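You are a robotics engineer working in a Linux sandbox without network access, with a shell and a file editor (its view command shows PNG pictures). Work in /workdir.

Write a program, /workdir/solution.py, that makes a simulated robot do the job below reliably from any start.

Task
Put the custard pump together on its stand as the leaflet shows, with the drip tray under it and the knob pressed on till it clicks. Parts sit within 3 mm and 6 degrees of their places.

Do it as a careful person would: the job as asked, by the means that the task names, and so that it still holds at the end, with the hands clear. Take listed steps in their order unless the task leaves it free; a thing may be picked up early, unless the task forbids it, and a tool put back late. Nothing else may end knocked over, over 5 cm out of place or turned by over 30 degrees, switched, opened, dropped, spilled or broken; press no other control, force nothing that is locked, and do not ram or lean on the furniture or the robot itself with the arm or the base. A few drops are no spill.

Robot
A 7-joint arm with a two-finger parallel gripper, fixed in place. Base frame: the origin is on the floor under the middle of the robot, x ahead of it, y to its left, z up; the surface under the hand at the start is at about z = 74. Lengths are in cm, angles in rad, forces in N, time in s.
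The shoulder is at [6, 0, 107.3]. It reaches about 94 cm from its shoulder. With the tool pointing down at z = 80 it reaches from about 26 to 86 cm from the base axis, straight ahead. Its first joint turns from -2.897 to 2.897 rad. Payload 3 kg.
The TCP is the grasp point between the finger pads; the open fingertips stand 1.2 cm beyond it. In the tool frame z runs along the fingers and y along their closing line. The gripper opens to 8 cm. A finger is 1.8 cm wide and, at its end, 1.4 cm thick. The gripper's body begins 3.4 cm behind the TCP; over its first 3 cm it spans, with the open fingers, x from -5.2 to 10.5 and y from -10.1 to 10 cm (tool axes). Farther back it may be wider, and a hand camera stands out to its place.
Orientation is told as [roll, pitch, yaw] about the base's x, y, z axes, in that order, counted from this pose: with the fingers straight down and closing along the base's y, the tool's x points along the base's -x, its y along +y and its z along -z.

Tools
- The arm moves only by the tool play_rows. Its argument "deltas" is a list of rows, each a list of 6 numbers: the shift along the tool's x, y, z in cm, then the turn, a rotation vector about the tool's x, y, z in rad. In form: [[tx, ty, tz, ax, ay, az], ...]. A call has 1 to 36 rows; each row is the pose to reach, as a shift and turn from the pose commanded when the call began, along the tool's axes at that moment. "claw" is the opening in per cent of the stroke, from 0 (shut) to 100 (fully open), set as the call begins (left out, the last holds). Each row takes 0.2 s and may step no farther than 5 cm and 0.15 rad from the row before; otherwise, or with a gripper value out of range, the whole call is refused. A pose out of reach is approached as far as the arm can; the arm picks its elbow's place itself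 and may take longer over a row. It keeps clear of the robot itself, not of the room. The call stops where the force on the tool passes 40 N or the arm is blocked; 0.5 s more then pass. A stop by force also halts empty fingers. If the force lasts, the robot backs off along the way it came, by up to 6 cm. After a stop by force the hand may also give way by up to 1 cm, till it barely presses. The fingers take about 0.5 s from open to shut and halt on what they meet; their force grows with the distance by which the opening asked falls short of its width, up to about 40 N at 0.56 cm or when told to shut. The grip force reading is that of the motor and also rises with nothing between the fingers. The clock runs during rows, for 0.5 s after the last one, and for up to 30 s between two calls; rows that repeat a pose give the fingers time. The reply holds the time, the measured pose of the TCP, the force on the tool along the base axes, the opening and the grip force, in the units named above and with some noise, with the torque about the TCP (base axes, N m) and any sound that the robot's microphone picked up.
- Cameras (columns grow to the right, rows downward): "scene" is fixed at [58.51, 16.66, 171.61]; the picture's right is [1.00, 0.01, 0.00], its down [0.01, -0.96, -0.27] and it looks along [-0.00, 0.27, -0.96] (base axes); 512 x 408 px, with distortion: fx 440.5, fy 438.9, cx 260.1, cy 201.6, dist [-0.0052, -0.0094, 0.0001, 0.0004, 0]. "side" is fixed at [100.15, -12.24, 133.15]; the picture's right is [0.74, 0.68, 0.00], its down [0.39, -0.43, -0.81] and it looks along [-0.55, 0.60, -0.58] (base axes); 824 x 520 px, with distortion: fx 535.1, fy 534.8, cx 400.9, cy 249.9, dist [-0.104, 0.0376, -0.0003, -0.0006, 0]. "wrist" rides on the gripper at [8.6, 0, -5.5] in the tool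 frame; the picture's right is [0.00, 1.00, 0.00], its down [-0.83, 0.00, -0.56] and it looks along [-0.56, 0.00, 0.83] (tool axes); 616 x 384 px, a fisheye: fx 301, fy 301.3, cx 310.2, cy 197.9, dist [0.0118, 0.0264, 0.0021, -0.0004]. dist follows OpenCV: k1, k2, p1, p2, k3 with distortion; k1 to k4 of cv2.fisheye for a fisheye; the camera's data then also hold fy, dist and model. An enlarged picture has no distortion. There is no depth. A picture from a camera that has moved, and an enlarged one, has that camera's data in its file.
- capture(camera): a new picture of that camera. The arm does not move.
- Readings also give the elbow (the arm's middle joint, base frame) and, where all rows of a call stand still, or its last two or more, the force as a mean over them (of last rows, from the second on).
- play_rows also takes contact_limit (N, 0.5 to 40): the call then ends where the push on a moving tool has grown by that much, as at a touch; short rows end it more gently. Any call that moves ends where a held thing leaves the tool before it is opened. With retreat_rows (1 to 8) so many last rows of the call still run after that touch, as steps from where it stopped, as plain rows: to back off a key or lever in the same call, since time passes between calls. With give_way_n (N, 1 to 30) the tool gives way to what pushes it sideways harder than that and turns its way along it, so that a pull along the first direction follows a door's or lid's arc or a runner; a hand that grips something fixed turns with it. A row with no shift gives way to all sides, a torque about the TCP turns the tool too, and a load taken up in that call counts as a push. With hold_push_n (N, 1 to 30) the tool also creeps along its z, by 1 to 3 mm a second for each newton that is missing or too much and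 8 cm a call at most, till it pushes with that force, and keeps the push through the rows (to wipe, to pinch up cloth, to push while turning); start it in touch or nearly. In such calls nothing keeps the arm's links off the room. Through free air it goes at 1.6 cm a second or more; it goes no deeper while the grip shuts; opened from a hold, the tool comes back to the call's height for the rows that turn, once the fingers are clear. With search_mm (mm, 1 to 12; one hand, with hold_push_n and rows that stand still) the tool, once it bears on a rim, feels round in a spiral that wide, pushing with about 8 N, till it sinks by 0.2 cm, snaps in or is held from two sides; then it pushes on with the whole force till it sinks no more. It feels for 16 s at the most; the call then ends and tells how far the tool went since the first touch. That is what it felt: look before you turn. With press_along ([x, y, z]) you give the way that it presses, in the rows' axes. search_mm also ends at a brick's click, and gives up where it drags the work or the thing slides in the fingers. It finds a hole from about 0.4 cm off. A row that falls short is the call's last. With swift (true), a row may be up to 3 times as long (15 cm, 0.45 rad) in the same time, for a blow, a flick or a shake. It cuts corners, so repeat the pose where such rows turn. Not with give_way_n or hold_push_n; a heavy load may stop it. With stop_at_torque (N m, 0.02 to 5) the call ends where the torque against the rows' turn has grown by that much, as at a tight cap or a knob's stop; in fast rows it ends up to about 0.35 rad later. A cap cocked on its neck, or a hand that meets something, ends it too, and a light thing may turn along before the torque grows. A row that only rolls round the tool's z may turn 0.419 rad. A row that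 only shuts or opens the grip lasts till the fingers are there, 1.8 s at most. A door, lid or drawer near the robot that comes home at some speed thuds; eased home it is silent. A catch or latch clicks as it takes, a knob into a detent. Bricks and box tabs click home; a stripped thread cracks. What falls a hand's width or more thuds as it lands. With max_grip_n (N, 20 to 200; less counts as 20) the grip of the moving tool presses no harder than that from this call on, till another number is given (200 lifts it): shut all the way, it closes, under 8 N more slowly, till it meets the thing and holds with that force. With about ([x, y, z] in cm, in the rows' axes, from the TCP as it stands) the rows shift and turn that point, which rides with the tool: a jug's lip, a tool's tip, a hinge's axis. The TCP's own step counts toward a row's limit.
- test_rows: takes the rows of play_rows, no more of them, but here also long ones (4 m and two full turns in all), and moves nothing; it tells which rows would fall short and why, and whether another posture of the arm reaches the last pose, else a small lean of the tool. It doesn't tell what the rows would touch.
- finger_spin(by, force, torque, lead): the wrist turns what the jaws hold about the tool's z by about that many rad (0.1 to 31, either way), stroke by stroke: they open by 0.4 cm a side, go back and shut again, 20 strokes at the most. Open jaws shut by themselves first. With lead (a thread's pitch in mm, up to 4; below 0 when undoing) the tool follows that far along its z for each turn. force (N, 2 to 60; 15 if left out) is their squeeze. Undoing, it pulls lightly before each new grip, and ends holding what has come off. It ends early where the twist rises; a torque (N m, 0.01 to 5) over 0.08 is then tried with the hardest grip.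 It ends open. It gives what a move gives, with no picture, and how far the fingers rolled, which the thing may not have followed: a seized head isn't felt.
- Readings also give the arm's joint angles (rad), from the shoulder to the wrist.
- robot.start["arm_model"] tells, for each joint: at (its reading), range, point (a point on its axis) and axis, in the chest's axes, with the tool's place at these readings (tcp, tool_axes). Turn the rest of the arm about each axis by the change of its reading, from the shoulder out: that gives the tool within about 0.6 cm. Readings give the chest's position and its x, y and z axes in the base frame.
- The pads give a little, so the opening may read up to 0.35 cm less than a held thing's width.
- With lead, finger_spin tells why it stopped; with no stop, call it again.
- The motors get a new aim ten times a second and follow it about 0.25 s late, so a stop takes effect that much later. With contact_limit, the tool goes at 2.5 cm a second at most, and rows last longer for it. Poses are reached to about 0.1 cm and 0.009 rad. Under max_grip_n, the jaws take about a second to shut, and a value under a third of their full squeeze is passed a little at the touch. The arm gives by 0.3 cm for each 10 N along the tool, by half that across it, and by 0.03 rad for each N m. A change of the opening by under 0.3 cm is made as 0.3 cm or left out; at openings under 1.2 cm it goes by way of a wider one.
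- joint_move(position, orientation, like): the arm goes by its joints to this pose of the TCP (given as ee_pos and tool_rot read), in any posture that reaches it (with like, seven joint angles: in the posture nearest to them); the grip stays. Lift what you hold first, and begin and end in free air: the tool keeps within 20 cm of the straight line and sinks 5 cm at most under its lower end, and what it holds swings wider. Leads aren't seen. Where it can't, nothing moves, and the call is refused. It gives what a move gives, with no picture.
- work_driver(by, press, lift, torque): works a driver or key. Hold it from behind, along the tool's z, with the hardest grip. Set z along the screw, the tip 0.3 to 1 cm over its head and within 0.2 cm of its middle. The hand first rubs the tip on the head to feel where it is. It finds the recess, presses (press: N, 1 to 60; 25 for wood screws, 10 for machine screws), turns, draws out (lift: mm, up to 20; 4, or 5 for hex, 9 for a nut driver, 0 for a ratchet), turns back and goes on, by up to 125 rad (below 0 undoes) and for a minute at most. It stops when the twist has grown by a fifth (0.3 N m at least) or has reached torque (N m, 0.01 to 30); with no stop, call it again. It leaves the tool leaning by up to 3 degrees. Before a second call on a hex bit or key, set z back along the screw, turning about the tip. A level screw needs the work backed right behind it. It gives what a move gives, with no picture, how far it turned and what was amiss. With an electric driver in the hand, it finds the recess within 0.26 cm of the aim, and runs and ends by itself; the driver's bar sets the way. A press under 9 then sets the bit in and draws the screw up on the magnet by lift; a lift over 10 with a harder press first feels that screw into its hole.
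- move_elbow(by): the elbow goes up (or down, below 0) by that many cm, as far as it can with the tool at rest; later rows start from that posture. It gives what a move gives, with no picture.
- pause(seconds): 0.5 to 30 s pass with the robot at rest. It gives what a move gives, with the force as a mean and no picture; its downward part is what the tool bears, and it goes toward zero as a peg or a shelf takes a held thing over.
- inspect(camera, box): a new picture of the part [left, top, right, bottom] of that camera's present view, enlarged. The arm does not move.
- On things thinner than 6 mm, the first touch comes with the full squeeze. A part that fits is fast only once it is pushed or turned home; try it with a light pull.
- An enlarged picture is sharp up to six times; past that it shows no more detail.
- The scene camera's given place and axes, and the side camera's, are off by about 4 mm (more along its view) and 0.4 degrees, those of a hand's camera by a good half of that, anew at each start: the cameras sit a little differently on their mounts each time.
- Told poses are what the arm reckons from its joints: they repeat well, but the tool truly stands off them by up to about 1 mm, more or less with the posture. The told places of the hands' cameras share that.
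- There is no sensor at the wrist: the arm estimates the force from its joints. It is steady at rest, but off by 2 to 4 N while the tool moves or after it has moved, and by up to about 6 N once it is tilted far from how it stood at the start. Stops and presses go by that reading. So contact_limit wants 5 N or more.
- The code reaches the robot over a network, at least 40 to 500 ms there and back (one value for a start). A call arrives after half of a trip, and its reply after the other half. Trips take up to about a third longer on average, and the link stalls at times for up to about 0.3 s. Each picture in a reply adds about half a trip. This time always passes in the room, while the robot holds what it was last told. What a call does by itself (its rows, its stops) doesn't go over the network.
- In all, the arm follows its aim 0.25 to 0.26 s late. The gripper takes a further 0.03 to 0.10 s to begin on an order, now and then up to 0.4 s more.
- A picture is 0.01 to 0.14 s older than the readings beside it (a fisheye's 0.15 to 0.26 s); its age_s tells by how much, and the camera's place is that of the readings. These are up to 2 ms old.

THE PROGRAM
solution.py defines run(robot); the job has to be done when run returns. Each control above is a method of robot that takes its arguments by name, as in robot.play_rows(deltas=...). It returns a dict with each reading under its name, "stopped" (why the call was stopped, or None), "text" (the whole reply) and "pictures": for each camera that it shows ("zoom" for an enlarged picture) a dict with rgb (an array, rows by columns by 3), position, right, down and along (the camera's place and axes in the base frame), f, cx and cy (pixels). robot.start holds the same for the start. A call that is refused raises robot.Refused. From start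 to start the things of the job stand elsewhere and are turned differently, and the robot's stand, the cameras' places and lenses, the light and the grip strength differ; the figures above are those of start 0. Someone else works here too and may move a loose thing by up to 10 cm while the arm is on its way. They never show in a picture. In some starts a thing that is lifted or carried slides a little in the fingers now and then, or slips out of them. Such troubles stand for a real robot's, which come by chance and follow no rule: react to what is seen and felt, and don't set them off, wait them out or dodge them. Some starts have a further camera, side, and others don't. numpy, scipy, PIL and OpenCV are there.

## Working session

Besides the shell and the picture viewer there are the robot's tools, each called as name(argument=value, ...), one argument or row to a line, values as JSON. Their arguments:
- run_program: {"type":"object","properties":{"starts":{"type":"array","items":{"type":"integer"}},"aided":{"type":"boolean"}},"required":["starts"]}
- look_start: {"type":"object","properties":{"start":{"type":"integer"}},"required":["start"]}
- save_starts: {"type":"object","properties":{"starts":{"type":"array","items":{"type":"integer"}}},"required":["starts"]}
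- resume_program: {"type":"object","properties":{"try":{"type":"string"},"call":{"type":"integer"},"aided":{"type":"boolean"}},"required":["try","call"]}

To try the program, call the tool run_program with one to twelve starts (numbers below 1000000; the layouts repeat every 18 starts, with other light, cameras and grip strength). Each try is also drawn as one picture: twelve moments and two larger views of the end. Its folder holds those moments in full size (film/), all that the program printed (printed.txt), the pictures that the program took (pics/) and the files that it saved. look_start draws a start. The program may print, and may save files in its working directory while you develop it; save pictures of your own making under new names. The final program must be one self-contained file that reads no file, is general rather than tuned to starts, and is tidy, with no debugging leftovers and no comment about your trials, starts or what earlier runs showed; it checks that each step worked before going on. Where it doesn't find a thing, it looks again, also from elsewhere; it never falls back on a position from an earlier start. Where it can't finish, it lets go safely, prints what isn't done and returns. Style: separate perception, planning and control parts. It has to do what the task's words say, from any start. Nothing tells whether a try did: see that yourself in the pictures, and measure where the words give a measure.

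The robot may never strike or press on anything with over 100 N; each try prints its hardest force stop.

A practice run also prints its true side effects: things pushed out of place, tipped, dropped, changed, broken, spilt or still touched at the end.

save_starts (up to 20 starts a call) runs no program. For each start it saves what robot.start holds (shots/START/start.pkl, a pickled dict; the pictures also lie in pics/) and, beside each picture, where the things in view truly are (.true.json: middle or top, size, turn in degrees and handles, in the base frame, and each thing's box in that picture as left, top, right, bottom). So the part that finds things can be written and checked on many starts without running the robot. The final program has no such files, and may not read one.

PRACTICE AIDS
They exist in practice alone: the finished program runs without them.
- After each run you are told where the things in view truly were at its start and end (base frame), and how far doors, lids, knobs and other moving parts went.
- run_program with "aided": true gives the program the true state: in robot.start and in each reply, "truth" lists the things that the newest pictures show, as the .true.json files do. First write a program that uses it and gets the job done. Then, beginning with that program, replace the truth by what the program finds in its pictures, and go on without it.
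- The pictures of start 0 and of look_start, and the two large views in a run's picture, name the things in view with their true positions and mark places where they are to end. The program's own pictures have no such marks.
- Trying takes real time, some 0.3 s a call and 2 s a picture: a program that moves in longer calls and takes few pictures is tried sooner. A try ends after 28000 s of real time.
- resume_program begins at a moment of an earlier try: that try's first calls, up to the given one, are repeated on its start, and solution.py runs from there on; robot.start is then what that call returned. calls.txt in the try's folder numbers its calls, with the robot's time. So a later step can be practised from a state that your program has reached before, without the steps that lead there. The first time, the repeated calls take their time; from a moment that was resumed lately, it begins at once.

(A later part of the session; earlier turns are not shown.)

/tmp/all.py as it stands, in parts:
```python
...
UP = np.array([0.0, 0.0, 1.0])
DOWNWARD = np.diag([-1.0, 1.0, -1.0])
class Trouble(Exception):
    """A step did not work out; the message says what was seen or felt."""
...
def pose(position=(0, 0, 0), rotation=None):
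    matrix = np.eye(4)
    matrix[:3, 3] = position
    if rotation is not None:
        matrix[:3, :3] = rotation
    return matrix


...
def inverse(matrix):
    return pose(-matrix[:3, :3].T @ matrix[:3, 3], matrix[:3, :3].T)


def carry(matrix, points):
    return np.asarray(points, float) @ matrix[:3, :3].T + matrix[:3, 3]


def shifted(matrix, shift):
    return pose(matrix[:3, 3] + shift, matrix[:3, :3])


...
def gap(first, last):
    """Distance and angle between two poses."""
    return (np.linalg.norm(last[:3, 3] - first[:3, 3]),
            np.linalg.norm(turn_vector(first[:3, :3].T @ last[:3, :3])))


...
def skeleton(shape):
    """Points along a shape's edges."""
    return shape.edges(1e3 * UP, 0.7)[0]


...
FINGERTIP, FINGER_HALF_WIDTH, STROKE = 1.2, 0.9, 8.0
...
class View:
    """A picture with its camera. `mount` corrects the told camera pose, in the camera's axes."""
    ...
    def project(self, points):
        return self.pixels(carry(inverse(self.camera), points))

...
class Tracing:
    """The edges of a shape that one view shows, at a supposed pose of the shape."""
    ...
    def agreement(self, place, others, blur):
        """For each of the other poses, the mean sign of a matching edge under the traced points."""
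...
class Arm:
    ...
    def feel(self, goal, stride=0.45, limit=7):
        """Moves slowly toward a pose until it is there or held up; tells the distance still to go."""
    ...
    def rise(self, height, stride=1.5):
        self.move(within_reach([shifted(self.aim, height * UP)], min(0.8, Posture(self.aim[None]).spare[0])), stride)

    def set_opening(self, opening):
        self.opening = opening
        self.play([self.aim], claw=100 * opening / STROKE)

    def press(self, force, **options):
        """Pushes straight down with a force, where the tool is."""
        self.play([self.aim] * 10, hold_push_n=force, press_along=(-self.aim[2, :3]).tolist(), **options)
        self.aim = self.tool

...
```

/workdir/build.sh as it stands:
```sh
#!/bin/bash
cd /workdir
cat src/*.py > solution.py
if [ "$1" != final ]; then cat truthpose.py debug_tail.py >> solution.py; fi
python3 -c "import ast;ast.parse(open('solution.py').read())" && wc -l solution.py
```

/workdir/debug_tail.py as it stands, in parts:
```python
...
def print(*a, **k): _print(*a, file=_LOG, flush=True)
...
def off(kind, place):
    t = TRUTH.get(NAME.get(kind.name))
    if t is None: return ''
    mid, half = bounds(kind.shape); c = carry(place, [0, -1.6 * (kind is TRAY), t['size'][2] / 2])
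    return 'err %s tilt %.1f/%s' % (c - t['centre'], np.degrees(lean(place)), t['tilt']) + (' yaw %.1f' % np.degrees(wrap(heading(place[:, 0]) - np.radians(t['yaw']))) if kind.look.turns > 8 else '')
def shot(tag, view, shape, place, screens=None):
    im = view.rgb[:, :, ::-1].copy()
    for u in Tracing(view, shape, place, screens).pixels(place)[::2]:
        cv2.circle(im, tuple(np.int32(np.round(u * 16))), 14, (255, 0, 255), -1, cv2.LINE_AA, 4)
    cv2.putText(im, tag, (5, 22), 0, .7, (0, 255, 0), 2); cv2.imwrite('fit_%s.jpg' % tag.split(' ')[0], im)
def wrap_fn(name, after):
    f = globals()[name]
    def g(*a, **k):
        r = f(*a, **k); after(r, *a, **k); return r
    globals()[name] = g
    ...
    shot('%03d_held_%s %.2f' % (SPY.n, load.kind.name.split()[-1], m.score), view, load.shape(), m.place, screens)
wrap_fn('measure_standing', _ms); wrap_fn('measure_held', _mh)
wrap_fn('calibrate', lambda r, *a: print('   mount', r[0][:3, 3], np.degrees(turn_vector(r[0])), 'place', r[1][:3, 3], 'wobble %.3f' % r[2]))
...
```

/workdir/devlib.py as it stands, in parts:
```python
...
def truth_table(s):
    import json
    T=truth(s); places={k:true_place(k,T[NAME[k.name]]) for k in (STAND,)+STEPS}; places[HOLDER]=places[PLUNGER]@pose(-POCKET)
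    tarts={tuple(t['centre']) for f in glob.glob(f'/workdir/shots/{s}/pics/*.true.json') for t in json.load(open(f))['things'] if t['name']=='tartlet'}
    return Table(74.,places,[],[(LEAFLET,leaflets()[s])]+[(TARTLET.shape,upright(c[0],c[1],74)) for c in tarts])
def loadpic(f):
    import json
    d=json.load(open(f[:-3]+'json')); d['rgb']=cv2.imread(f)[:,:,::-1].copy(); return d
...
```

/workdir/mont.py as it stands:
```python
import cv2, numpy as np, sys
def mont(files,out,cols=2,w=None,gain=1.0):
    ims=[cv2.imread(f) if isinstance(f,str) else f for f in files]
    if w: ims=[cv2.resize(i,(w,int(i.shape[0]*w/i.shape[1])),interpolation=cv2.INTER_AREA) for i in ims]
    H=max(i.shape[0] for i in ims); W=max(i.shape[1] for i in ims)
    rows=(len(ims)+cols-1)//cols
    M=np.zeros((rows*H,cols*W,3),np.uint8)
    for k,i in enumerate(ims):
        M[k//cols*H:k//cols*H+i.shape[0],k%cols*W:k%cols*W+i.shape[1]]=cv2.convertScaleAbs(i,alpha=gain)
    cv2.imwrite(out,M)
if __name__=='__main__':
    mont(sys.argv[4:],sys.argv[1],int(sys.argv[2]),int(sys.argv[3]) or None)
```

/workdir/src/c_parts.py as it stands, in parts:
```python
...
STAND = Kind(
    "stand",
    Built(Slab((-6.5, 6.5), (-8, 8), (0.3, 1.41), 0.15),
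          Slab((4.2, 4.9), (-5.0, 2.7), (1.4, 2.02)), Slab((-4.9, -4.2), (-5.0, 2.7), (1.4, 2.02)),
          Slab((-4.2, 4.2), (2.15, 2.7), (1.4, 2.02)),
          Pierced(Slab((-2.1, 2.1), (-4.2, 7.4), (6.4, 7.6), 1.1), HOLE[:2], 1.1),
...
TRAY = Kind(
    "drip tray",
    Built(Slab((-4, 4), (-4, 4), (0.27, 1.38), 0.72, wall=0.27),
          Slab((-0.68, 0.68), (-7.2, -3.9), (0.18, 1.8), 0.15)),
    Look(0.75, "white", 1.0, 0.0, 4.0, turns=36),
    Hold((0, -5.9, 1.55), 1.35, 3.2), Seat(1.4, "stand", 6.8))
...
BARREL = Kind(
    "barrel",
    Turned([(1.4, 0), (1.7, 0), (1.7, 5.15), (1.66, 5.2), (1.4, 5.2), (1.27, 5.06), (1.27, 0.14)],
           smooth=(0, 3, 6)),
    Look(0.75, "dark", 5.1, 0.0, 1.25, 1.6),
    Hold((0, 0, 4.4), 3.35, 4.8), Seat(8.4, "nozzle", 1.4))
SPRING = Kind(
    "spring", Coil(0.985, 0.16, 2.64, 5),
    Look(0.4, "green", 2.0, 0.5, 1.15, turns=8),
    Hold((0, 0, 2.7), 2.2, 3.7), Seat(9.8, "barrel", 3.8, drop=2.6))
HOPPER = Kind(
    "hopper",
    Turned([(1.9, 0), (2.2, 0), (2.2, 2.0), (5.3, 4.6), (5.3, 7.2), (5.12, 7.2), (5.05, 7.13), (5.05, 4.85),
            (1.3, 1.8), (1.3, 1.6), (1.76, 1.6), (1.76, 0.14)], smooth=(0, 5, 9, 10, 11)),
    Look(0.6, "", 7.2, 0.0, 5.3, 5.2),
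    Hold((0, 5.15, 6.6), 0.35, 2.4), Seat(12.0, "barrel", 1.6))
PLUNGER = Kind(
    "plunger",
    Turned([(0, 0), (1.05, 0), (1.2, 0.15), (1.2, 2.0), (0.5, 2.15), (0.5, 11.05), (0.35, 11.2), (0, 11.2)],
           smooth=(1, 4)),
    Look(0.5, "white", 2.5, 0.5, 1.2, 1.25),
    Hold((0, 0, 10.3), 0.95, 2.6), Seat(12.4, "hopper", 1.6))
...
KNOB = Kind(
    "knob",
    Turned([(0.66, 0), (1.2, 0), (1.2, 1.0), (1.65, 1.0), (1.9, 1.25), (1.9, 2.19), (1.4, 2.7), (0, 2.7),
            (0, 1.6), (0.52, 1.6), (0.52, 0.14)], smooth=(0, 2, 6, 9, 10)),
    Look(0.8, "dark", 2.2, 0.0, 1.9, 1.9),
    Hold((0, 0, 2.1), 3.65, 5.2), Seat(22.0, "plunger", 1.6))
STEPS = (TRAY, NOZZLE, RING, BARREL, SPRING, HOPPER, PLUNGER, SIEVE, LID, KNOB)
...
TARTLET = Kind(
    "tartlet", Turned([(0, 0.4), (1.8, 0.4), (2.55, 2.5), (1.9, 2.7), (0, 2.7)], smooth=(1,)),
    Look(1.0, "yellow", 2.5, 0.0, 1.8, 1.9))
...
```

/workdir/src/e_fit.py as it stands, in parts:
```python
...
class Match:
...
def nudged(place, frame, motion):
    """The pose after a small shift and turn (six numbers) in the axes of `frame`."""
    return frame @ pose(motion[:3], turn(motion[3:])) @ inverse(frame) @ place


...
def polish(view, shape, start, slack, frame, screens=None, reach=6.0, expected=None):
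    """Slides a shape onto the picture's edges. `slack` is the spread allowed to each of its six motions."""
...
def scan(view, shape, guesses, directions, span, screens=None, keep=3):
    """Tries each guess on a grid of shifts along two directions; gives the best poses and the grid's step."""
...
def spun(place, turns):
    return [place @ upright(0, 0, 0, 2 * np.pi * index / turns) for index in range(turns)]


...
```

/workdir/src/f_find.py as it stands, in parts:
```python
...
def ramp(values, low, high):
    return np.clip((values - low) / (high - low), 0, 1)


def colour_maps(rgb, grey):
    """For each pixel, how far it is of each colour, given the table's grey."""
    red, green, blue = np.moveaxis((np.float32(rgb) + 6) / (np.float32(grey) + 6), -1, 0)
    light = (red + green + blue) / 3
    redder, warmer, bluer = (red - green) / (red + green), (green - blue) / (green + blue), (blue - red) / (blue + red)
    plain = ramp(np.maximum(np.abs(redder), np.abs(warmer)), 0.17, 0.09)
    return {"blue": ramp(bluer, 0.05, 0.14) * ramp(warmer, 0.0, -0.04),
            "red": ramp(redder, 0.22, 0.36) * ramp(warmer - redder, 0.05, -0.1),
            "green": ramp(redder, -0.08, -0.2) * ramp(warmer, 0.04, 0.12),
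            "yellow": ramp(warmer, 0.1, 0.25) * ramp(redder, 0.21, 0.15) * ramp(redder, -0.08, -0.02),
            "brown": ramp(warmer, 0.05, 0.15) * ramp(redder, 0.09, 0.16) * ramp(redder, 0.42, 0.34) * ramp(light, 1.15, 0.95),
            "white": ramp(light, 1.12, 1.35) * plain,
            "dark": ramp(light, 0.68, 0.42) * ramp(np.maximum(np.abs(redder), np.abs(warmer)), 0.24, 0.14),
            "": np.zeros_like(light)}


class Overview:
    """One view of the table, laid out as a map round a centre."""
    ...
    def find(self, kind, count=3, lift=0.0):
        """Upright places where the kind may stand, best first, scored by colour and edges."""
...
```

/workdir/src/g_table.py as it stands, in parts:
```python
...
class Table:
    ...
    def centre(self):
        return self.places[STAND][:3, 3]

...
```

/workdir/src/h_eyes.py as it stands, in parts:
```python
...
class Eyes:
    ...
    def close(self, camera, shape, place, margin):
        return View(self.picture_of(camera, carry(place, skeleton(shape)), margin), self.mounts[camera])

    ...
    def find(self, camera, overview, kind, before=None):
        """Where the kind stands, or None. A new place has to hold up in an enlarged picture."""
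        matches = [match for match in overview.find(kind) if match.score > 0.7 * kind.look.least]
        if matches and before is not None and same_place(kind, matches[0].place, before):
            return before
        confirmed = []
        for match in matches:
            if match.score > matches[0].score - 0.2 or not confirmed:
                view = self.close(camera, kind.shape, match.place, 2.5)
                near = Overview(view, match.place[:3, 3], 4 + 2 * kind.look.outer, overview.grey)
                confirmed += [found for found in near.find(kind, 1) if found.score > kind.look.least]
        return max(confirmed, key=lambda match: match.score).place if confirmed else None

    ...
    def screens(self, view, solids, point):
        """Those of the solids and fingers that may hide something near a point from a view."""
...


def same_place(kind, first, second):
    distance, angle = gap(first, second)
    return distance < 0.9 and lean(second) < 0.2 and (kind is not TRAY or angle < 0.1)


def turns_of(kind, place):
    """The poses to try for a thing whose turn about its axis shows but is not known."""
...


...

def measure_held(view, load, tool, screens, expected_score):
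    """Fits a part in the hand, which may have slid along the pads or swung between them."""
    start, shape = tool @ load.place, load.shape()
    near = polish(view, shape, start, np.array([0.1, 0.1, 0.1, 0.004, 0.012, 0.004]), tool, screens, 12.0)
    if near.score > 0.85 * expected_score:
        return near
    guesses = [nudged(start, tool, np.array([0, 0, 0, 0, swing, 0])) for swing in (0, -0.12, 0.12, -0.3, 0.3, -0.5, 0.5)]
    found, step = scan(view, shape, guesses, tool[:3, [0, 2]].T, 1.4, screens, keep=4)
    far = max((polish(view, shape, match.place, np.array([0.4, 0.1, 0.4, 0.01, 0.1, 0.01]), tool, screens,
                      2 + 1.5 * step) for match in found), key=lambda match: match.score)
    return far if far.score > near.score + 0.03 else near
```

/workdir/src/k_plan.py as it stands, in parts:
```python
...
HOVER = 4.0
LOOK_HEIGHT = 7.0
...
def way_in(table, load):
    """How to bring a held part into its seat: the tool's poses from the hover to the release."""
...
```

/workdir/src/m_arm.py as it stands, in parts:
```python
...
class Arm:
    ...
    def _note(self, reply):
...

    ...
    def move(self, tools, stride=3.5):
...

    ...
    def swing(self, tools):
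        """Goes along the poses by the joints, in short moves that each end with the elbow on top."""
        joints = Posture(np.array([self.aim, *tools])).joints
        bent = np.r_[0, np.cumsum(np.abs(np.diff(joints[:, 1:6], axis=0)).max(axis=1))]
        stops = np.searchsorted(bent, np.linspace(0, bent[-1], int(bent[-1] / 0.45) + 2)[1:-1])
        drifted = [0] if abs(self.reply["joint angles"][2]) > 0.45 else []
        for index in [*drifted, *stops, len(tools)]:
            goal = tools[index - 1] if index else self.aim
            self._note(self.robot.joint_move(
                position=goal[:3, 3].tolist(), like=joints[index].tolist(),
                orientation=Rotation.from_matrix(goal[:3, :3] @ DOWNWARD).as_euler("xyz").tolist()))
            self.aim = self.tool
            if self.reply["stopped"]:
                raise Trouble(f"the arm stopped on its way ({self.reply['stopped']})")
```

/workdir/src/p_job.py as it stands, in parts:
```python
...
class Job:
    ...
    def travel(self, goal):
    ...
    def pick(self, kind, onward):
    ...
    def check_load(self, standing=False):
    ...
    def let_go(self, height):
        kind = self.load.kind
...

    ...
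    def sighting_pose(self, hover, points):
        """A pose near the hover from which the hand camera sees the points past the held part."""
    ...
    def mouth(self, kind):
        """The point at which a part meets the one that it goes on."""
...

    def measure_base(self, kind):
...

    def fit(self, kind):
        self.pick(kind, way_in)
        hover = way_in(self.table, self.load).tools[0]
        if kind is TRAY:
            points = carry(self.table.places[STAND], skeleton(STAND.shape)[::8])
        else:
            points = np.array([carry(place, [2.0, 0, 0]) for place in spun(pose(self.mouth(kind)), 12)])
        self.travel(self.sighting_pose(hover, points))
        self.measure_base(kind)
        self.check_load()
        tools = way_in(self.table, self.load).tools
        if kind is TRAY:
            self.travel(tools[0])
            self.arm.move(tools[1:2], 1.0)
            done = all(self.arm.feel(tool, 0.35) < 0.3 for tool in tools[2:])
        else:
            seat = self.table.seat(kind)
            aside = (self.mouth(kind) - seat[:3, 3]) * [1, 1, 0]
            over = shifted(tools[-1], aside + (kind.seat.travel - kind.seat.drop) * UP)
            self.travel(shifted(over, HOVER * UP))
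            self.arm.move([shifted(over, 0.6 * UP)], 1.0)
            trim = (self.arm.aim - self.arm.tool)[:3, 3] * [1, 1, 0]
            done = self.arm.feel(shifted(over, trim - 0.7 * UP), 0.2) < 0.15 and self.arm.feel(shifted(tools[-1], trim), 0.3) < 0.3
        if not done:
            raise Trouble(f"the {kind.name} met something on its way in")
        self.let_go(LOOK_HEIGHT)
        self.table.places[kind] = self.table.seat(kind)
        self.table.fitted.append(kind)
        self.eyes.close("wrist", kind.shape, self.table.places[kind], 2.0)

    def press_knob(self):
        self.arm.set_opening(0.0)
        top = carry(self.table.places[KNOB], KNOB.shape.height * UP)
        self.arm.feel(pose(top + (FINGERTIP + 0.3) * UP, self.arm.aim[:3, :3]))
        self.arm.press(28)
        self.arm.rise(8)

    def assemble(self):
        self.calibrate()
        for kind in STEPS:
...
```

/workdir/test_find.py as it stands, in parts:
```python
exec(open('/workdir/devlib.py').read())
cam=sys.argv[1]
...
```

```bash
cd /workdir && for s in 1 4 11; do echo == $s; grep -v "inspect" runs/012_start$s/log.txt | cut -c1-130 | grep -v "play_\|placed" ; done
```

```text
== 1
  #1 capture scene
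   find wide stand 0.84@0.5
   find zoom stand 0.96@0.4
  #3 capture scene
SURVEY (after #3)
  #5 joint[0]  t5 [37.96, 0.24, 105.94] F[0.3, 0.0, 0.9] w7.99/0 q3=0.00 
  #6 capture scene
   find wide sieve 1.36@0.5 0.39@66.4 0.34@71.6
   find zoom sieve 1.36@0.3
   find wide lid 1.43@0.4 0.56@16.1 0.55@16.6
   find zoom lid 1.41@0.3
   find wide tartlet 1.27@[80. 12.] 1.25@[91. 24.] 1.20@[85. 17.] 1.15@[74.  5.] 0.63@[48. 51.] 0.45@[65. 36.]
   find wide parts holder 0.90@[68. 34.]
   find zoom parts holder 0.96@[68. 33.]
   standing plunger 0.41 moved [ 0.05 -0.05  0.  ] err [-0.22  0.37  0.  ] tilt 0.0/0
   standing plunger 0.03 moved [-0.04 -0.31  0.  ] err [-4.53  3.63  0.  ] tilt 0.0/0
   find wide hopper 0.81@0.4 0.58@17.2 0.37@36.4
   find zoom hopper 0.91@0.4
   find wide drip tray 0.93@0.4 0.63@23.0 0.28@26.5
   find zoom drip tray 1.03@0.3
   find wide seal ring 1.27@0.6
   find zoom seal ring 1.37@0.4
   find wide spring 0.77@0.6
   find zoom spring 0.72@0.5
   find wide knob 1.39@0.5 0.50@19.9 0.47@15.2
   find zoom knob 1.23@0.4
   find wide nozzle 1.20@0.5 0.68@39.6 0.25@45.9
   find zoom nozzle 1.28@0.4
   find wide barrel 1.09@0.6 0.39@28.1 0.35@51.8
   find zoom barrel 1.07@0.5
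CALIBRATE  (after #17)
  #18 joint[0]  t13 [43.38, 15.4, 105.94] F[-0.7, 0.4, 2.3] w7.99/0 q3=0.01 
  #19 joint[0]  t15 [40.06, 36.37, 105.96] F[-0.5, 1.6, -0.6] w7.99/0 q3=0.02 
  #20 joint[0]  t16 [26.97, 54.34, 105.95] F[-0.5, 0.8, 1.9] w7.99/0 q3=0.03 
  #23 joint[0]  t22 [26.99, 54.33, 85.02] F[-1.7, 1.4, 0.8] w7.99/0 q3=0.02 
  #25 joint[0]  t23 [17.52, 58.02, 85.07] F[-1.5, 1.2, 0.9] w7.99/0 q3=0.02 
  #27 joint[0]  t25 [36.38, 50.75, 85.07] F[-1.9, 1.7, 1.5] w7.99/0 q3=-0.01 
  #30 joint[0]  t28 [31.69, 52.75, 95.01] F[0.8, 1.0, 0.8] w7.99/0 q3=0.04 
  #31 joint[0]  t30 [26.97, 54.36, 95.0] F[0.6, 2.3, 1.9] w7.99/0 q3=0.00 
  #33 joint[0]  t32 [26.93, 54.38, 95.01] F[-1.3, 1.3, 2.4] w7.99/0 q3=-0.00 
  #34 joint[0]  t34 [26.95, 54.35, 94.99] F[0.1, -0.1, 1.3] w7.99/0 q3=0.05 
  #37 joint[0]  t38 [27.03, 54.34, 85.01] F[-1.5, 1.3, -0.5] w7.99/0 q3=0.09 
   mount [ 0.01  0.04 -0.14] [ 0.13 -0.13  0.09] place [27.32 53.98 73.93] wobble 0.066
   after stand err [ 0.12 -0.05 -0.07] tilt 0.0/0 yaw 0.3
   after sieve err [ 0.12 -0.12 -0.02] tilt 0.0/0
   after lid err [ 0.13 -0.07 -0.07] tilt 0.0/0
   after parts holder err [ 0.2  -0.02 -0.02] tilt 0.0/0 yaw 0.1
   after plunger err [ 0.11  0.01 -0.07] tilt 0.0/0
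   after hopper err [ 0.1  -0.09 -0.07] tilt 0.0/0
   after drip tray err [ 0.15 -0.08 -0.07] tilt 0.0/0 yaw 0.0
   after seal ring err [ 0.1   0.01 -0.07] tilt 0.0/0
   after spring err [ 0.13  0.05 -0.07] tilt 0.0/0
   after knob err [ 0.12 -0.04 -0.02] tilt 0.0/0
   after nozzle err [ 0.08 -0.08 -0.07] tilt 0.0/0
   after barrel err [ 0.11  0.05 -0.07] tilt 0.0/0
real time 41 cpu 10
== 4
  #1 capture scene
   find wide stand 0.79@1.3 0.23@48.6
   find zoom stand 0.89@1.2
  #3 capture scene
SURVEY (after #3)
  #4 joint[0]  t4 [38.55, 22.51, 109.68] F[-1.4, 0.0, 1.9] w7.99/0 q3=0.01 
  #5 joint[0]  t6 [34.66, 14.26, 109.69] F[-0.9, 0.2, 1.1] w7.99/0 q3=0.01 
  #7 capture scene
   find wide sieve 1.29@1.9 0.36@70.4 0.34@65.2
   find zoom sieve 1.32@1.5
   find wide lid 1.44@1.2 0.56@22.0
   find zoom lid 1.44@1.1
   find wide tartlet 1.18@[69. 54.] 1.17@[68. 37.] 1.16@[69. 62.] 1.12@[68. 45.] 0.95@[56. 60.] 0.63@[49. 64.]
   find wide parts holder 0.85@1.2
   find zoom parts holder 0.86@1.1
   standing plunger 0.33 moved [ 0.09 -0.03 -0.  ] err [ 0.44  0.99 -0.  ] tilt 0.0/0
   standing plunger 0.03 moved [ 0.   -0.36  0.  ] err [-5.14  0.42  0.  ] tilt 0.0/0
   find wide hopper 0.80@1.7 0.68@15.3 0.57@26.4
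   find zoom hopper 0.88@1.3
   find zoom hopper 0.62@15.2
   find wide drip tray 0.91@1.1 0.34@59.8 0.22@27.5
   find zoom drip tray 0.98@0.9
   find wide seal ring 1.18@1.0
   find zoom seal ring 1.33@0.9
   find wide spring 0.77@1.1
   find zoom spring 0.68@1.0
   find wide knob 1.07@1.1 0.54@58.5 0.49@26.4
   find zoom knob 0.73@0.8
   find wide nozzle 0.92@12.5 0.91@1.2 0.56@76.3
   find zoom nozzle 0.61@12.5
   find zoom nozzle 1.01@1.1
   find wide barrel 0.96@1.1 0.69@9.6 0.61@2.3
   find zoom barrel 0.92@0.9
  #21 capture side
   find wide knob 0.92@0.3 0.53@45.8 0.43@40.3
   find zoom knob 0.58@1.8
Traceback (most recent call last):
  File "solution.py", line 1764, in run
    try: _run(SPY)
         ~~~~^^^^^
  File "solution.py", line 1769, in _run
    job=Job(robot); job.find_stand(); job.survey(); job.calibrate()
                                      ~~~~~~~~~~^^
  File "solution.py", line 1756, in _sv2
    print('SURVEY (after #%d)' % SPY.n); _sv(self)
                                         ~~~^^^^^^
  File "solution.py", line 1487, in survey
    for camera in self.viewpoints():
                  ~~~~~~~~~~~~~~~^^
  File "solution.py", line 1477, in viewpoints
    self.travel(tool)
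    ~~~~~~~~~~~^^^^^^
  File "solution.py", line 1449, in travel
    self.arm.swing(across)
    ~~~~~~~~~~~~~~^^^^^^^^
  File "solution.py", line 1422, in swing
    self._note(self.robot.joint_move(
               ~~~~~~~~~~~~~~~~~~~~~^
  File "solution.py", line 1701, in call
    reply = getattr(self._r, name)(**kw); self.n += 1; self._t(reply)
Refused: it found no way there; nothing moved

real time 24 cpu 8
== 11
  #1 capture scene
   find wide stand 0.83@0.6
   find zoom stand 0.95@0.5
  #3 capture scene
SURVEY (after #3)
  #4 joint[0]  t5 [46.35, 11.62, 109.35] F[0.4, 2.0, 0.3] w8.01/0 q3=0.00 
  #6 capture scene
   find wide sieve 1.11@0.3 0.45@38.8 0.40@71.1
   find zoom sieve 1.15@0.3
   find wide lid 1.41@0.5 0.50@27.6 0.33@28.8
   find zoom lid 1.45@0.4
   find wide tartlet 1.18@[89. 13.] 1.16@[71. -5.] 1.15@[83.  6.] 1.11@[77.  1.] 0.81@[65.  6.] 0.49@[76. 22.]
   find wide parts holder 0.88@0.6 0.42@49.0 0.37@46.5
   find zoom parts holder 0.84@0.5
   standing plunger 0.03 moved [ 0.2   0.33 -0.  ] err [-3.83  3.56 -0.  ] tilt 0.0/0
   standing plunger 0.37 moved [ 0.08 -0.06  0.  ] err [0.56 0.04 0.  ] tilt 0.0/0
   find wide hopper 0.86@0.6 0.49@16.6 0.32@27.7
   find zoom hopper 0.91@0.4
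   find wide drip tray 0.80@0.7 0.53@13.8 0.33@40.4
   find zoom drip tray 0.85@0.5
   find wide seal ring 1.11@0.7
   find zoom seal ring 1.26@0.6
   find wide spring 0.73@0.8
   find zoom spring 0.71@0.6
   find wide knob 0.98@0.7 0.83@8.7 0.78@12.0
   find zoom knob 0.84@0.7
   find zoom knob 0.68@8.8
   find zoom knob 0.68@9.1
   find wide nozzle 0.95@21.3 0.89@0.7 0.45@61.3
   find zoom nozzle 0.71@21.3
   find zoom nozzle 1.00@0.6
   find wide barrel 0.72@4.4 0.71@2.9 0.54@34.0
   find zoom barrel 0.51@4.5
   find zoom barrel 0.56@2.9
   find zoom barrel 0.51@33.9
  #23 capture side
   find wide barrel 0.90@0.5 0.69@6.7 0.47@43.7
   find zoom barrel 0.45@4.7
   find zoom barrel 0.46@7.0
  #26 joint[0]  t24 [29.3, 34.91, 106.0] F[1.2, 0.7, -0.8] w8.01/0 q3=0.03 
  #27 capture scene
   find wide barrel 0.99@0.8 0.58@2.9 0.47@41.4
   find zoom barrel 0.99@0.7
CALIBRATE  (after #28)
  #29 joint[0]  t28 [24.53, 41.24, 106.01] F[1.7, -0.2, -0.4] w8.01/0 q3=0.06 
  #33 joint[0]  t37 [24.5, 41.25, 94.95] F[0.5, 1.0, -0.6] w8.01/0 q3=0.08 
  #35 joint[0]  t39 [15.39, 45.38, 94.95] F[0.8, 0.1, -0.3] w8.01/0 q3=0.21 
  #38 joint[0]  t43 [33.69, 37.12, 85.01] F[0.1, 1.7, -0.6] w8.01/0 q3=0.01 
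  #41 joint[0]  t47 [29.22, 39.4, 87.97] F[1.6, 0.3, -0.3] w8.01/0 q3=-0.01 
  #42 joint[0]  t48 [24.52, 41.23, 87.98] F[3.5, 0.6, -0.5] w8.01/0 q3=-0.02 
  #44 joint[0]  t51 [24.56, 41.23, 87.97] F[1.2, 0.2, -0.4] w8.01/0 q3=0.08 
  #45 joint[0]  t53 [24.53, 41.23, 88.01] F[0.7, 0.3, -1.0] w8.01/0 q3=0.14 
  #48 joint[0]  t59 [24.53, 41.24, 84.99] F[0.6, 0.6, -0.1] w8.01/0 q3=0.11 
   mount [ 0.15  0.19 -0.01] [0.05 0.2  0.01] place [24.37 41.42 73.99] wobble 0.042
   after stand err [ 0.35  0.12 -0.01] tilt 0.0/0 yaw 0.6
   after sieve err [0.09 0.16 0.04] tilt 0.0/0
   after lid err [ 0.17 -0.08 -0.01] tilt 0.0/0
   after parts holder err [0.42 0.19 0.04] tilt 0.0/0 yaw 0.1
   after plunger err [ 0.38  0.21 -0.01] tilt 0.0/0
   after hopper err [ 0.23  0.08 -0.01] tilt 0.0/0
   after drip tray err [ 0.31  0.02 -0.01] tilt 0.0/0 yaw 0.7
   after seal ring err [ 0.44  0.05 -0.01] tilt 0.0/0
   after spring err [ 0.45  0.18 -0.01] tilt 0.0/0
   after knob err [0.52 0.1  0.04] tilt 0.0/0
   after nozzle err [ 0.44  0.15 -0.01] tilt 0.0/0
   after barrel err [ 0.47  0.05 -0.01] tilt 0.0/0
real time 56 cpu 11
```

```bash
cd /workdir && ls runs/012_start4/pics/*.png runs/012_start11/pics/*.png | xargs -n1 basename | tr '\n' ' '; grep -n "inspect\|capture\|zoom knob\|zoom barrel" runs/012_start11/log.txt | head -40 | tr '\n' ' ' | cut -c1-1500
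```

```text
000_scene.png 000_side.png 000_wrist.png 001_scene.png 002_zoom.png 003_scene.png 006_scene.png 007_zoom.png 008_zoom.png 009_zoom.png 010_zoom.png 011_zoom.png 012_zoom.png 014_zoom.png 015_zoom.png 016_zoom.png 017_zoom.png 018_zoom.png 019_zoom.png 020_zoom.png 021_zoom.png 023_zoom.png 024_zoom.png 025_side.png 026_zoom.png 027_zoom.png 030_scene.png 031_zoom.png 035_zoom.png 039_zoom.png 042_zoom.png 045_zoom.png 050_zoom.png 055_zoom.png 057_zoom.png 000_scene.png 000_side.png 000_wrist.png 001_scene.png 002_zoom.png 003_scene.png 008_scene.png 009_zoom.png 010_zoom.png 011_zoom.png 012_zoom.png 013_zoom.png 014_zoom.png 015_zoom.png 016_zoom.png 017_zoom.png 018_zoom.png 019_zoom.png 021_zoom.png 022_zoom.png 023_side.png 024_zoom.png 1:  #1 capture scene 3:  #2 inspect scene 5:  #3 capture scene 9:  #6 capture scene 11:  #7 inspect scene 14:  #8 inspect scene 18:  #9 inspect scene 20:  #10 inspect scene 24:  #11 inspect scene 27:  #12 inspect scene 30:  #13 inspect scene 33:  #14 inspect scene 36:  #15 inspect scene 37:   find zoom knob 0.84@0.7 38:  #16 inspect scene 39:   find zoom knob 0.68@8.8 40:  #17 inspect scene 41:   find zoom knob 0.68@9.1 43:  #18 inspect scene 45:  #19 inspect scene 48:  #20 inspect scene 49:   find zoom barrel 0.51@4.5 50:  #21 inspect scene 51:   find zoom barrel 0.56@2.9 52:  #22 inspect scene 53:   find zoom barrel 0.51@33.9 54:  #23 capture side 56:  #24 inspect side 57:   find zoom barrel 0.45@4.7 58:  #25 inspect side 59:   find zoom barrel 0.46@7.0 61:  #27 capture scene 63:  #28 inspect scene 64:   find zoom barrel 0.99@0.7 80:  #31 inspect wrist 83:  #34 inspect wrist 86:  #37 inspect wrist 88:  #39 inspect wrist 92:  #43 inspect wrist 96:  #47 inspect wrist 
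```

```bash
cd /workdir && a=runs/012_start11/pics; b=runs/012_start4/pics; python3 mont.py /tmp/a.png 5 360 $a/006_scene.png $a/016_zoom.png $a/017_zoom.png $a/021_zoom.png $a/026_zoom.png $b/008_scene.png $b/018_zoom.png $b/019_zoom.png $b/024_zoom.png $a/025_side.png
```

```text
(no output)
```

View /tmp/a.png

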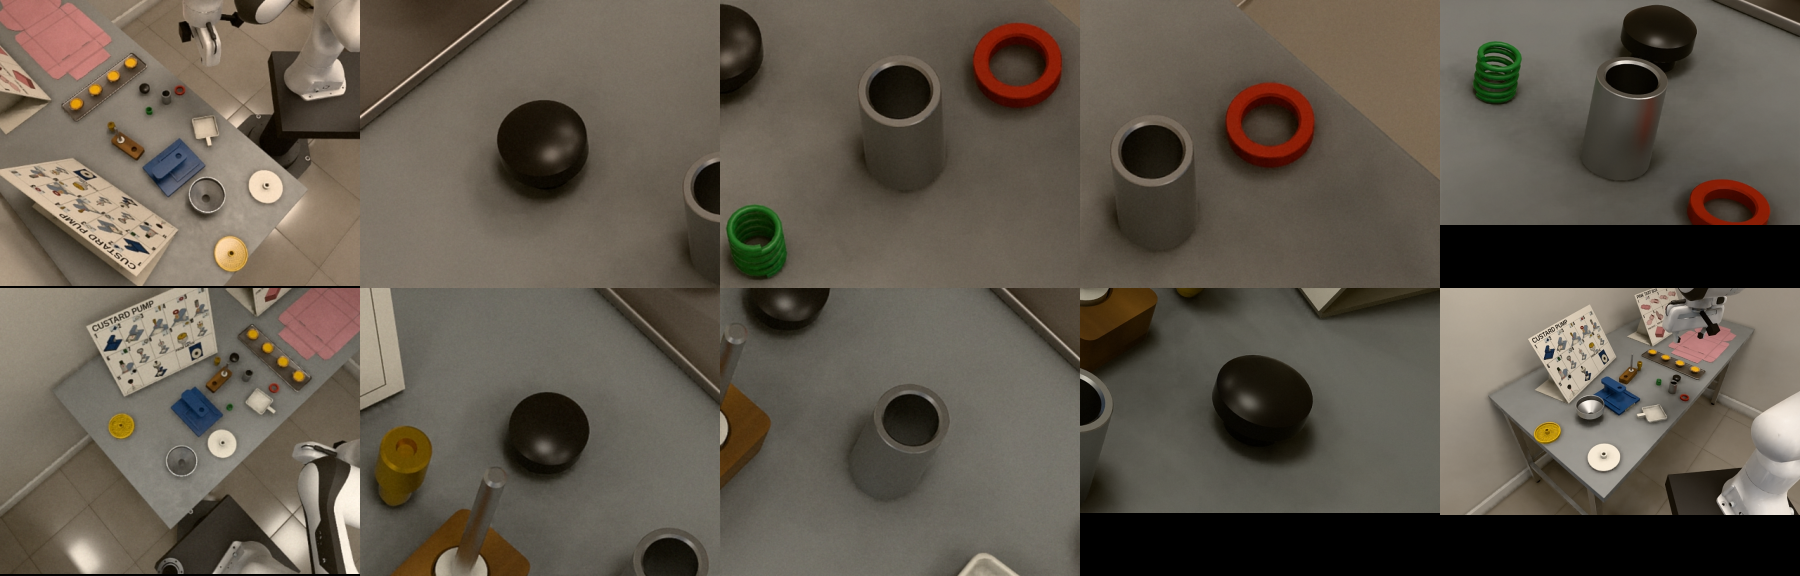

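```bash
cd /workdir && python3 - <<'E'
p='src/f_find.py'; s=open(p).read()
s=s.replace('''"dark": ramp(light, 0.68, 0.42) * ramp(np.maximum(np.abs(redder), np.abs(warmer)), 0.24, 0.14),''','''"dark": ramp(light, 0.68, 0.42) * ramp(np.maximum(np.abs(red - green), np.abs(green - blue)), 0.2, 0.12),''')
open(p,'w').write(s)
p='src/m_arm.py'; s=open(p).read()
i=s.index("        for index in [*drifted")
s=s[:i]+'''        done = 0
        for index in [*drifted, *stops, len(tools)]:
            goal = tools[index - 1] if index else self.aim
            try:
                self._note(self.robot.joint_move(
                    position=goal[:3, 3].tolist(), like=joints[index].tolist(),
                    orientation=Rotation.from_matrix(goal[:3, :3] @ DOWNWARD).as_euler("xyz").tolist()))
                self.aim = self.tool
            except self.robot.Refused:
                self.move([*tools[done:index], goal])
            if self.reply["stopped"]:
                raise Trouble(f"the arm stopped on its way ({self.reply['stopped']})")
            done = index
'''
open(p,'w').write(s)
E
python3 test_find.py scene $(seq 0 17) | sed 's/stan.*hold/hold/'; cat > /tmp/t.py <<'E'
exec(open('/workdir/devlib.py').read())
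for s,w,z,k in ((11,'006_scene','016',KNOB),(11,'006_scene','017',KNOB),(11,'006_scene','017',BARREL),(11,'025_side','026',BARREL),(4,'008_scene','018',KNOB),(4,'008_scene','019',KNOB),(4,'008_scene','019',BARREL),(4,'023_side','024',KNOB)):
    T=truth_table(s); d=f'/workdir/runs/012_start{s}/pics/'
    o=Overview(View(loadpic(d+w+'.png')),T.centre(),46)
    v=View(loadpic(d+z+'_zoom.png')); kk=min((KNOB,BARREL),key=lambda k:np.linalg.norm(v.project(T.places[k][:3,3]+2*UP)-v.size/2))
    print(s,z,k.name,'at',kk.name,[round(m.score,2) for m in Overview(v,T.places[kk][:3,3],7,o.grey).find(k,2)],o.grey)
E
python3 /tmp/t.py
```

```text
0 hold 85/22 hopp 78/51 tray 90/40 ring 126/0 spri 0/0 knob 140/98 nozz 107/37 barr 116/49 3.5s
1 hold 90/0 hopp 81/71 tray 94/62 ring 128/0 spri 78/0 knob 140/51 nozz 121/67 barr 114/39 3.2s
2 hold 82/0 hopp 72/57 tray 93/47 ring 120/0 spri 81/0 knob 137/105 nozz 116/26 barr 103/47 3.0s
3 hold 89/0 hopp 71/66 tray 95/65 ring 118/0 spri 70/0 knob 129/66 nozz 100/45 barr 121/48 3.2s
4 hold 85/0 hopp 81/67 tray 59/39 ring 0/0 spri 77/0 knob 125/55 nozz 89/88 barr 111/53 3.0s
5 hold 89/32 hopp 81/57 tray 91/69 ring 133/0 spri 67/0 knob 139/110 nozz 120/43 barr 123/49 3.7s
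6 hold 86/0 hopp 79/70 tray 85/64 ring 131/0 spri 82/0 knob 130/101 nozz 119/42 barr 121/33 3.5s
7 hold 88/60 hopp 79/58 tray 92/65 ring 125/0 spri 62/0 knob 136/103 nozz 115/30 barr 117/42 3.2s
8 hold 88/35 hopp 69/59 tray 89/62 ring 126/0 spri 60/0 knob 137/68 nozz 125/51 barr 109/46 3.3s
9 hold 87/0 hopp 79/68 tray 91/66 ring 127/0 spri 76/0 knob 130/70 nozz 97/15 barr 107/67 3.0s
10 hold 91/33 hopp 81/62 tray 95/62 ring 127/0 spri 85/0 knob 144/60 nozz 117/71 barr 110/45 3.4s
11 hold 89/45 hopp 86/51 tray 0/56 ring 115/0 spri 74/0 knob 116/78 nozz 90/88 barr 105/78 3.4s
12 hold 90/0 hopp 83/63 tray 92/69 ring 92/0 spri 81/0 knob 142/51 nozz 114/87 barr 106/38 3.5s
13 hold 90/0 hopp 83/56 tray 94/77 ring 136/0 spri 82/0 knob 144/68 nozz 110/0 barr 112/36 3.2s
14 hold 91/0 hopp 84/54 tray 0/52 ring 132/0 spri 76/0 knob 142/68 nozz 123/18 barr 109/41 3.1s
15 hold 81/0 hopp 81/53 tray 88/57 ring 116/0 spri 63/0 knob 139/82 nozz 127/14 barr 105/45 2.8s
16 hold 87/45 hopp 85/60 tray 87/81 ring 126/0 spri 85/0 knob 141/78 nozz 125/37 barr 108/42 3.3s
17 hold 90/0 hopp 80/57 tray 94/56 ring 127/0 spri 77/0 knob 137/49 nozz 109/15 barr 113/57 3.3s
11 016 knob at knob [np.float32(0.88), np.float32(0.43)] [139. 127. 113.]
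11 017 knob at barrel [np.float32(0.67), np.float32(0.64)] [139. 127. 113.]
11 017 barrel at barrel [np.float32(0.96), np.float32(0.54)] [139. 127. 113.]
11 026 barrel at barrel [np.float32(0.93), np.float32(0.67)] [134. 130. 122.]
4 018 knob at knob [np.float32(1.16), np.float32(0.08)] [120. 116. 106.]
4 019 knob at barrel [np.float32(0.54)] [120. 116. 106.]
4 019 barrel at barrel [np.float32(1.03), np.float32(0.25)] [120. 116. 106.]
4 024 knob at knob [np.float32(0.96), np.float32(0.34)] [128. 126. 115.]
```

```bash
cd /workdir && python3 - <<'E'
p='src/h_eyes.py'; s=open(p).read()
s=s.replace('''                confirmed += [found for found in near.find(kind, 1) if found.score > kind.look.least]
''','''                least = max([kind.look.least] + [found.score for rival in rivals_of(kind) for found in near.find(rival, 1)
                                                 if gap(found.place, match.place)[0] < 2.5])
                confirmed += [found for found in near.find(kind, 1) if found.score > least]
''')
s=s.replace('''def same_place(''','''def rivals_of(kind):
    """The other kinds that it could be taken for."""
    return [other for other in (*STEPS, TARTLET) if other is not kind and other.look.colour == kind.look.colour
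            and abs(other.look.outer - kind.look.outer) < 1.5]


def same_place(''')
i=s.index('def measure_held(')
s=s[:i]+'''def measure_held(view, load, tool, screens, expected_score):
    """Fits a part in the hand, which may have slid along the pads or swung between them."""
    start, shape = tool @ load.place, load.shape()
    near = polish(view, shape, start, np.array([0.1, 0.1, 0.1, 0.01, 0.012, 0.004]), tool, screens, 12.0)
    if near.score > 0.85 * expected_score:
        return near
    sags = (0, -0.06, 0.06) if load.kind is HOPPER else (0,)
    guesses = [nudged(start, tool, np.array([0, 0, 0.6, sag, swing, 0]))
               for sag in sags for swing in (0, -0.12, 0.12, -0.3, 0.3, -0.5, 0.5)]
    found, step = scan(view, shape, guesses, tool[:3, [0, 2]].T, 1.4, screens, keep=4)
    far = max((polish(view, shape, match.place, np.array([0.4, 0.15, 0.4, 0.05, 0.1, 0.03]), tool, screens,
                      2 + 1.5 * step) for match in found), key=lambda match: match.score)
    return far if far.score > near.score + 0.03 else near


def measure_seated(view, kind, seat, screens):
    """Fits a part that is at its seat or has stuck on the way there."""
    if kind is TRAY:
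        found, step = scan(view, kind.shape, [seat], seat[:3, :2].T, 1.0, screens)
        slack = np.array([0.3, 0.3, 0.05, 0.05, 0.05, 0.05])
    else:
        leaning = 0.1 if kind is PLUNGER else 0.0
        guesses = [nudged(place, seat, np.array([0, 0, 0, x, y, 0])) for place in turns_of(kind, seat)
                   for x, y in itertools.product(np.arange(-leaning, leaning + 0.01, 0.02), repeat=2)]
        places = np.array([shifted(guess, rise * UP) for guess in guesses for rise in np.arange(-0.2, kind.seat.travel + 0.5, 0.08)])
        scores = np.concatenate([Tracing(view, kind.shape, group[0], screens).agreement(group[0], group, 3.0)
                                 for group in np.split(places, len(turns_of(kind, seat)))])
        found, step = [Match(places[scores.argmax()], 0.0), Match(seat, 0.0)], 4.0
        slack = np.array([0.08, 0.08, 0.3, 0.04, 0.04, 0.4 * (kind is SPRING)])
    return max((polish(view, kind.shape, match.place, slack, pose(match.place[:3, 3]), screens, 2 + 1.5 * step)
                for match in found), key=lambda match: match.score)
'''
open(p,'w').write(s)

p='src/p_job.py'; s=open(p).read()
i=s.index('    def fit(self, kind):'); j=s.index('    def press_knob')
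s=s[:i]+'''    def sight(self, kind):
        """Brings the held part near its seat and measures both."""
        way = way_in(self.table, self.load).tools
        if way is None:
            raise Trouble(f"the {kind.name} cannot be put in as it is held")
        if kind is TRAY:
            points = carry(self.table.places[STAND], skeleton(STAND.shape)[::8])
        else:
            points = np.array([carry(place, [2.0, 0, 0]) for place in spun(pose(self.mouth(kind)), 12)])
        self.travel(self.sighting_pose(way[0], points))
        self.check_load()
        self.measure_base(kind)

    def slide_in(self, way):
        self.travel(way[0])
        self.arm.move([shifted(way[1], 0.5 * UP)], 1.0)
        trim = (self.arm.aim - self.arm.tool)[:3, 3] * [1, 1, 0]
        for count, tool in enumerate(way[1:], 1):
            if self.arm.feel(shifted(tool, trim), 0.35) > 0.25:
                self.arm.move(way[:count][::-1], 1.0)
                return False
        return True

    def lower_in(self, kind, way):
        aside = (self.mouth(kind) - self.table.seat(kind)[:3, 3]) * [1, 1, 0]
        over = shifted(way[-1], aside + (kind.seat.travel - kind.seat.drop) * UP)
        self.travel(shifted(over, HOVER * UP))
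        self.arm.move([shifted(over, 0.6 * UP)], 1.0)
        trim = (self.arm.aim - self.arm.tool)[:3, 3] * [1, 1, 0]
        if self.arm.feel(shifted(over, trim - 0.7 * UP), 0.2) < 0.15 and self.arm.feel(shifted(way[-1], trim), 0.3) < 0.3:
            return True
        self.arm.rise(over[2, 3] + HOVER - self.arm.aim[2, 3], 0.8)
        return False

    def check_seat(self, kind):
        seat = self.table.seat(kind)
        view = self.eyes.close("wrist", kind.shape, seat, 1.5)
        match = measure_seated(view, kind, seat, self.screens(view, kind, seat))
        self.table.places[kind] = match.place if kind is PLUNGER else seat
        self.table.fitted.append(kind)

    def fit(self, kind):
        self.pick(kind, way_in)
        for _ in range(3):
            self.sight(kind)
            way = way_in(self.table, self.load).tools
            if way is not None and (self.slide_in(way) if kind is TRAY else self.lower_in(kind, way)):
                self.let_go(LOOK_HEIGHT + kind.seat.travel * (kind.seat.onto == "plunger") / 2)
                self.check_seat(kind)
                return
        raise Trouble(f"the {kind.name} met something on its way in")

'''+s[j:]
s=s.replace('''        self.arm.press(28)
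        self.arm.rise(8)
''','''        self.arm.press(28)
        self.arm.rise(8)
        self.arm.set_opening(STROKE)
        self.check_seat(KNOB)
''')
open(p,'w').write(s)
p='debug_tail.py'; s=open(p).read()
s=s.replace("wrap_fn('measure_standing', _ms);","""def _mse(m, view, kind, seat, screens):
    print('   seated %s %.2f off seat %s %s' % (kind.name, m.score, (inverse(seat) @ m.place)[:3, 3], off(kind, m.place)))
    shot('%03d_seat_%s %.2f' % (SPY.n, kind.name.split()[-1], m.score), view, kind.shape, m.place, screens)
wrap_fn('measure_seated', _mse)
wrap_fn('measure_standing', _ms);""")
open(p,'w').write(s)
E
./build.sh
```

```text
1827 solution.py
```

run_program(
  starts=[0,6],
  aided=true,
)

```text
start 0: the program ran to its end; ended at 94 s after 51 calls; force stops 0; side effects: cp tray is still touched; picture: runs/013_start0/film.png
truly, at the start (base frame, cm): custard pump stand middle [51.3, 35.2, 77.8], turned -54.0 degrees; drip tray middle [66.1, 18.0, 74.9], turned 47.0 degrees; pump nozzle middle [60.6, 48.2, 76.4], turned 175.0 degrees; seal ring middle [60.5, 12.2, 74.4], turned 54.0 degrees; pump barrel middle [76.7, 24.2, 76.6], turned 83.0 degrees; plunger spring middle [40.9, 28.0, 75.3], turned 61.0 degrees; custard hopper middle [49.0, 58.6, 77.6], turned -26.0 degrees; pump plunger middle [74.7, 34.2, 80.1], turned -45.0 degrees; custard sieve middle [29.8, 57.0, 75.0], turned -117.0 degrees; hopper lid middle [38.0, 44.7, 75.3], turned -53.0 degrees; plunger knob middle [68.8, 26.8, 75.3], turned -26.0 degrees; pump parts holder middle [72.7, 36.1, 75.1], turned -45.0 degrees
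truly, at the end (base frame, cm): custard pump stand middle [51.3, 35.2, 77.8], turned -54.0 degrees; drip tray middle [42.5, 29.0, 96.3], turned -54.0 degrees; pump nozzle middle [60.6, 48.2, 76.4], turned 175.0 degrees; seal ring middle [60.5, 12.2, 74.4], turned 54.0 degrees; pump barrel middle [76.7, 24.2, 76.6], turned 83.0 degrees; plunger spring middle [40.9, 28.0, 75.3], turned 61.0 degrees; custard hopper middle [49.0, 58.6, 77.6], turned -26.0 degrees; pump plunger middle [74.7, 34.2, 80.1], turned -45.0 degrees; custard sieve middle [29.8, 57.0, 75.0], turned -117.0 degrees; hopper lid middle [38.0, 44.7, 75.3], turned -53.0 degrees; plunger knob middle [68.8, 26.8, 75.3], turned -26.0 degrees; pump parts holder middle [72.7, 36.1, 75.1], turned -45.0 degrees
)
                          ~~~~~~~~~~~~^^^^^^^
  File "solution.py", line 1573, in look_at
    raise Trouble(f"the {kind.name} is not where it was")
<run_path>.Trouble: the stand is not where it was

start 6: the program ran to its end; ended at 215 s after 123 calls; force stops 0; side effects: none; picture: runs/013_start6/film.png
truly, at the start (base frame, cm): custard pump stand middle [59.9, 39.1, 77.8], turned -49.0 degrees; drip tray middle [35.7, 36.1, 74.9], turned 35.0 degrees; pump nozzle middle [44.4, 43.4, 76.4], turned 71.0 degrees; seal ring middle [65.9, 8.2, 74.4], turned 20.0 degrees; pump barrel middle [63.3, 15.4, 76.6], turned 105.0 degrees; plunger spring middle [60.2, 23.9, 75.3], turned 18.0 degrees; custard hopper middle [48.0, 59.8, 77.6], turned 134.0 degrees; pump plunger middle [75.7, 22.8, 80.1], turned -42.0 degrees; custard sieve middle [36.5, 54.3, 75.0], turned 45.0 degrees; hopper lid middle [46.3, 25.5, 75.3], turned -17.0 degrees; plunger knob middle [79.2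, 32.4, 75.3], turned -14.0 degrees; tartlet middle [73.8, -1.8, 75.5], turned 135.0 degrees; tartlet middle [79.8, 4.1, 75.5], turned -175.0 degrees
truly, at the end (base frame, cm): custard pump stand middle [59.9, 39.1, 77.8], turned -49.0 degrees; drip tray middle [57.6, 37.0, 76.7], turned -50.0 degrees; pump nozzle middle [58.4, 37.8, 81.4], turned 55.0 degrees; seal ring middle [58.4, 37.8, 82.0], turned 100.0 degrees; pump barrel middle [58.4, 37.8, 85.0], turned 119.0 degrees; plunger spring middle [60.2, 23.9, 75.3], turned 18.0 degrees; custard hopper middle [48.0, 59.8, 77.6], turned 134.0 degrees; pump plunger middle [75.7, 22.8, 80.1], turned -42.0 degrees; custard sieve middle [36.5, 54.3, 75.0], turned 45.0 degrees; hopper lid middle [46.3, 25.5, 75.3], turned -17.0 degrees; plunger knob middle [79.2, 32.4, 75.3], turned -14.0 degrees; pump parts holder middle [73.6, 24.6, 75.1], turned -42.0 degrees; tartlet middle [79.8, 4.1, 75.5], turned -175.0 degrees; narrow tray middle [82.7, 7.1, 74.4], turned -45.0 degrees; tartlet middle [85.7, 10.0, 75.5], turned -125.0 degrees; tartlet middle [73.8, -1.8, 75.5], turned 135.0 degrees
                            ~~~~~~~~~~~~^^^^^^
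  File "solution.py", line 1573, in look_at
    raise Trouble(f"the {kind.name} is not where it was")
<run_path>.Trouble: the spring is not where it was
```

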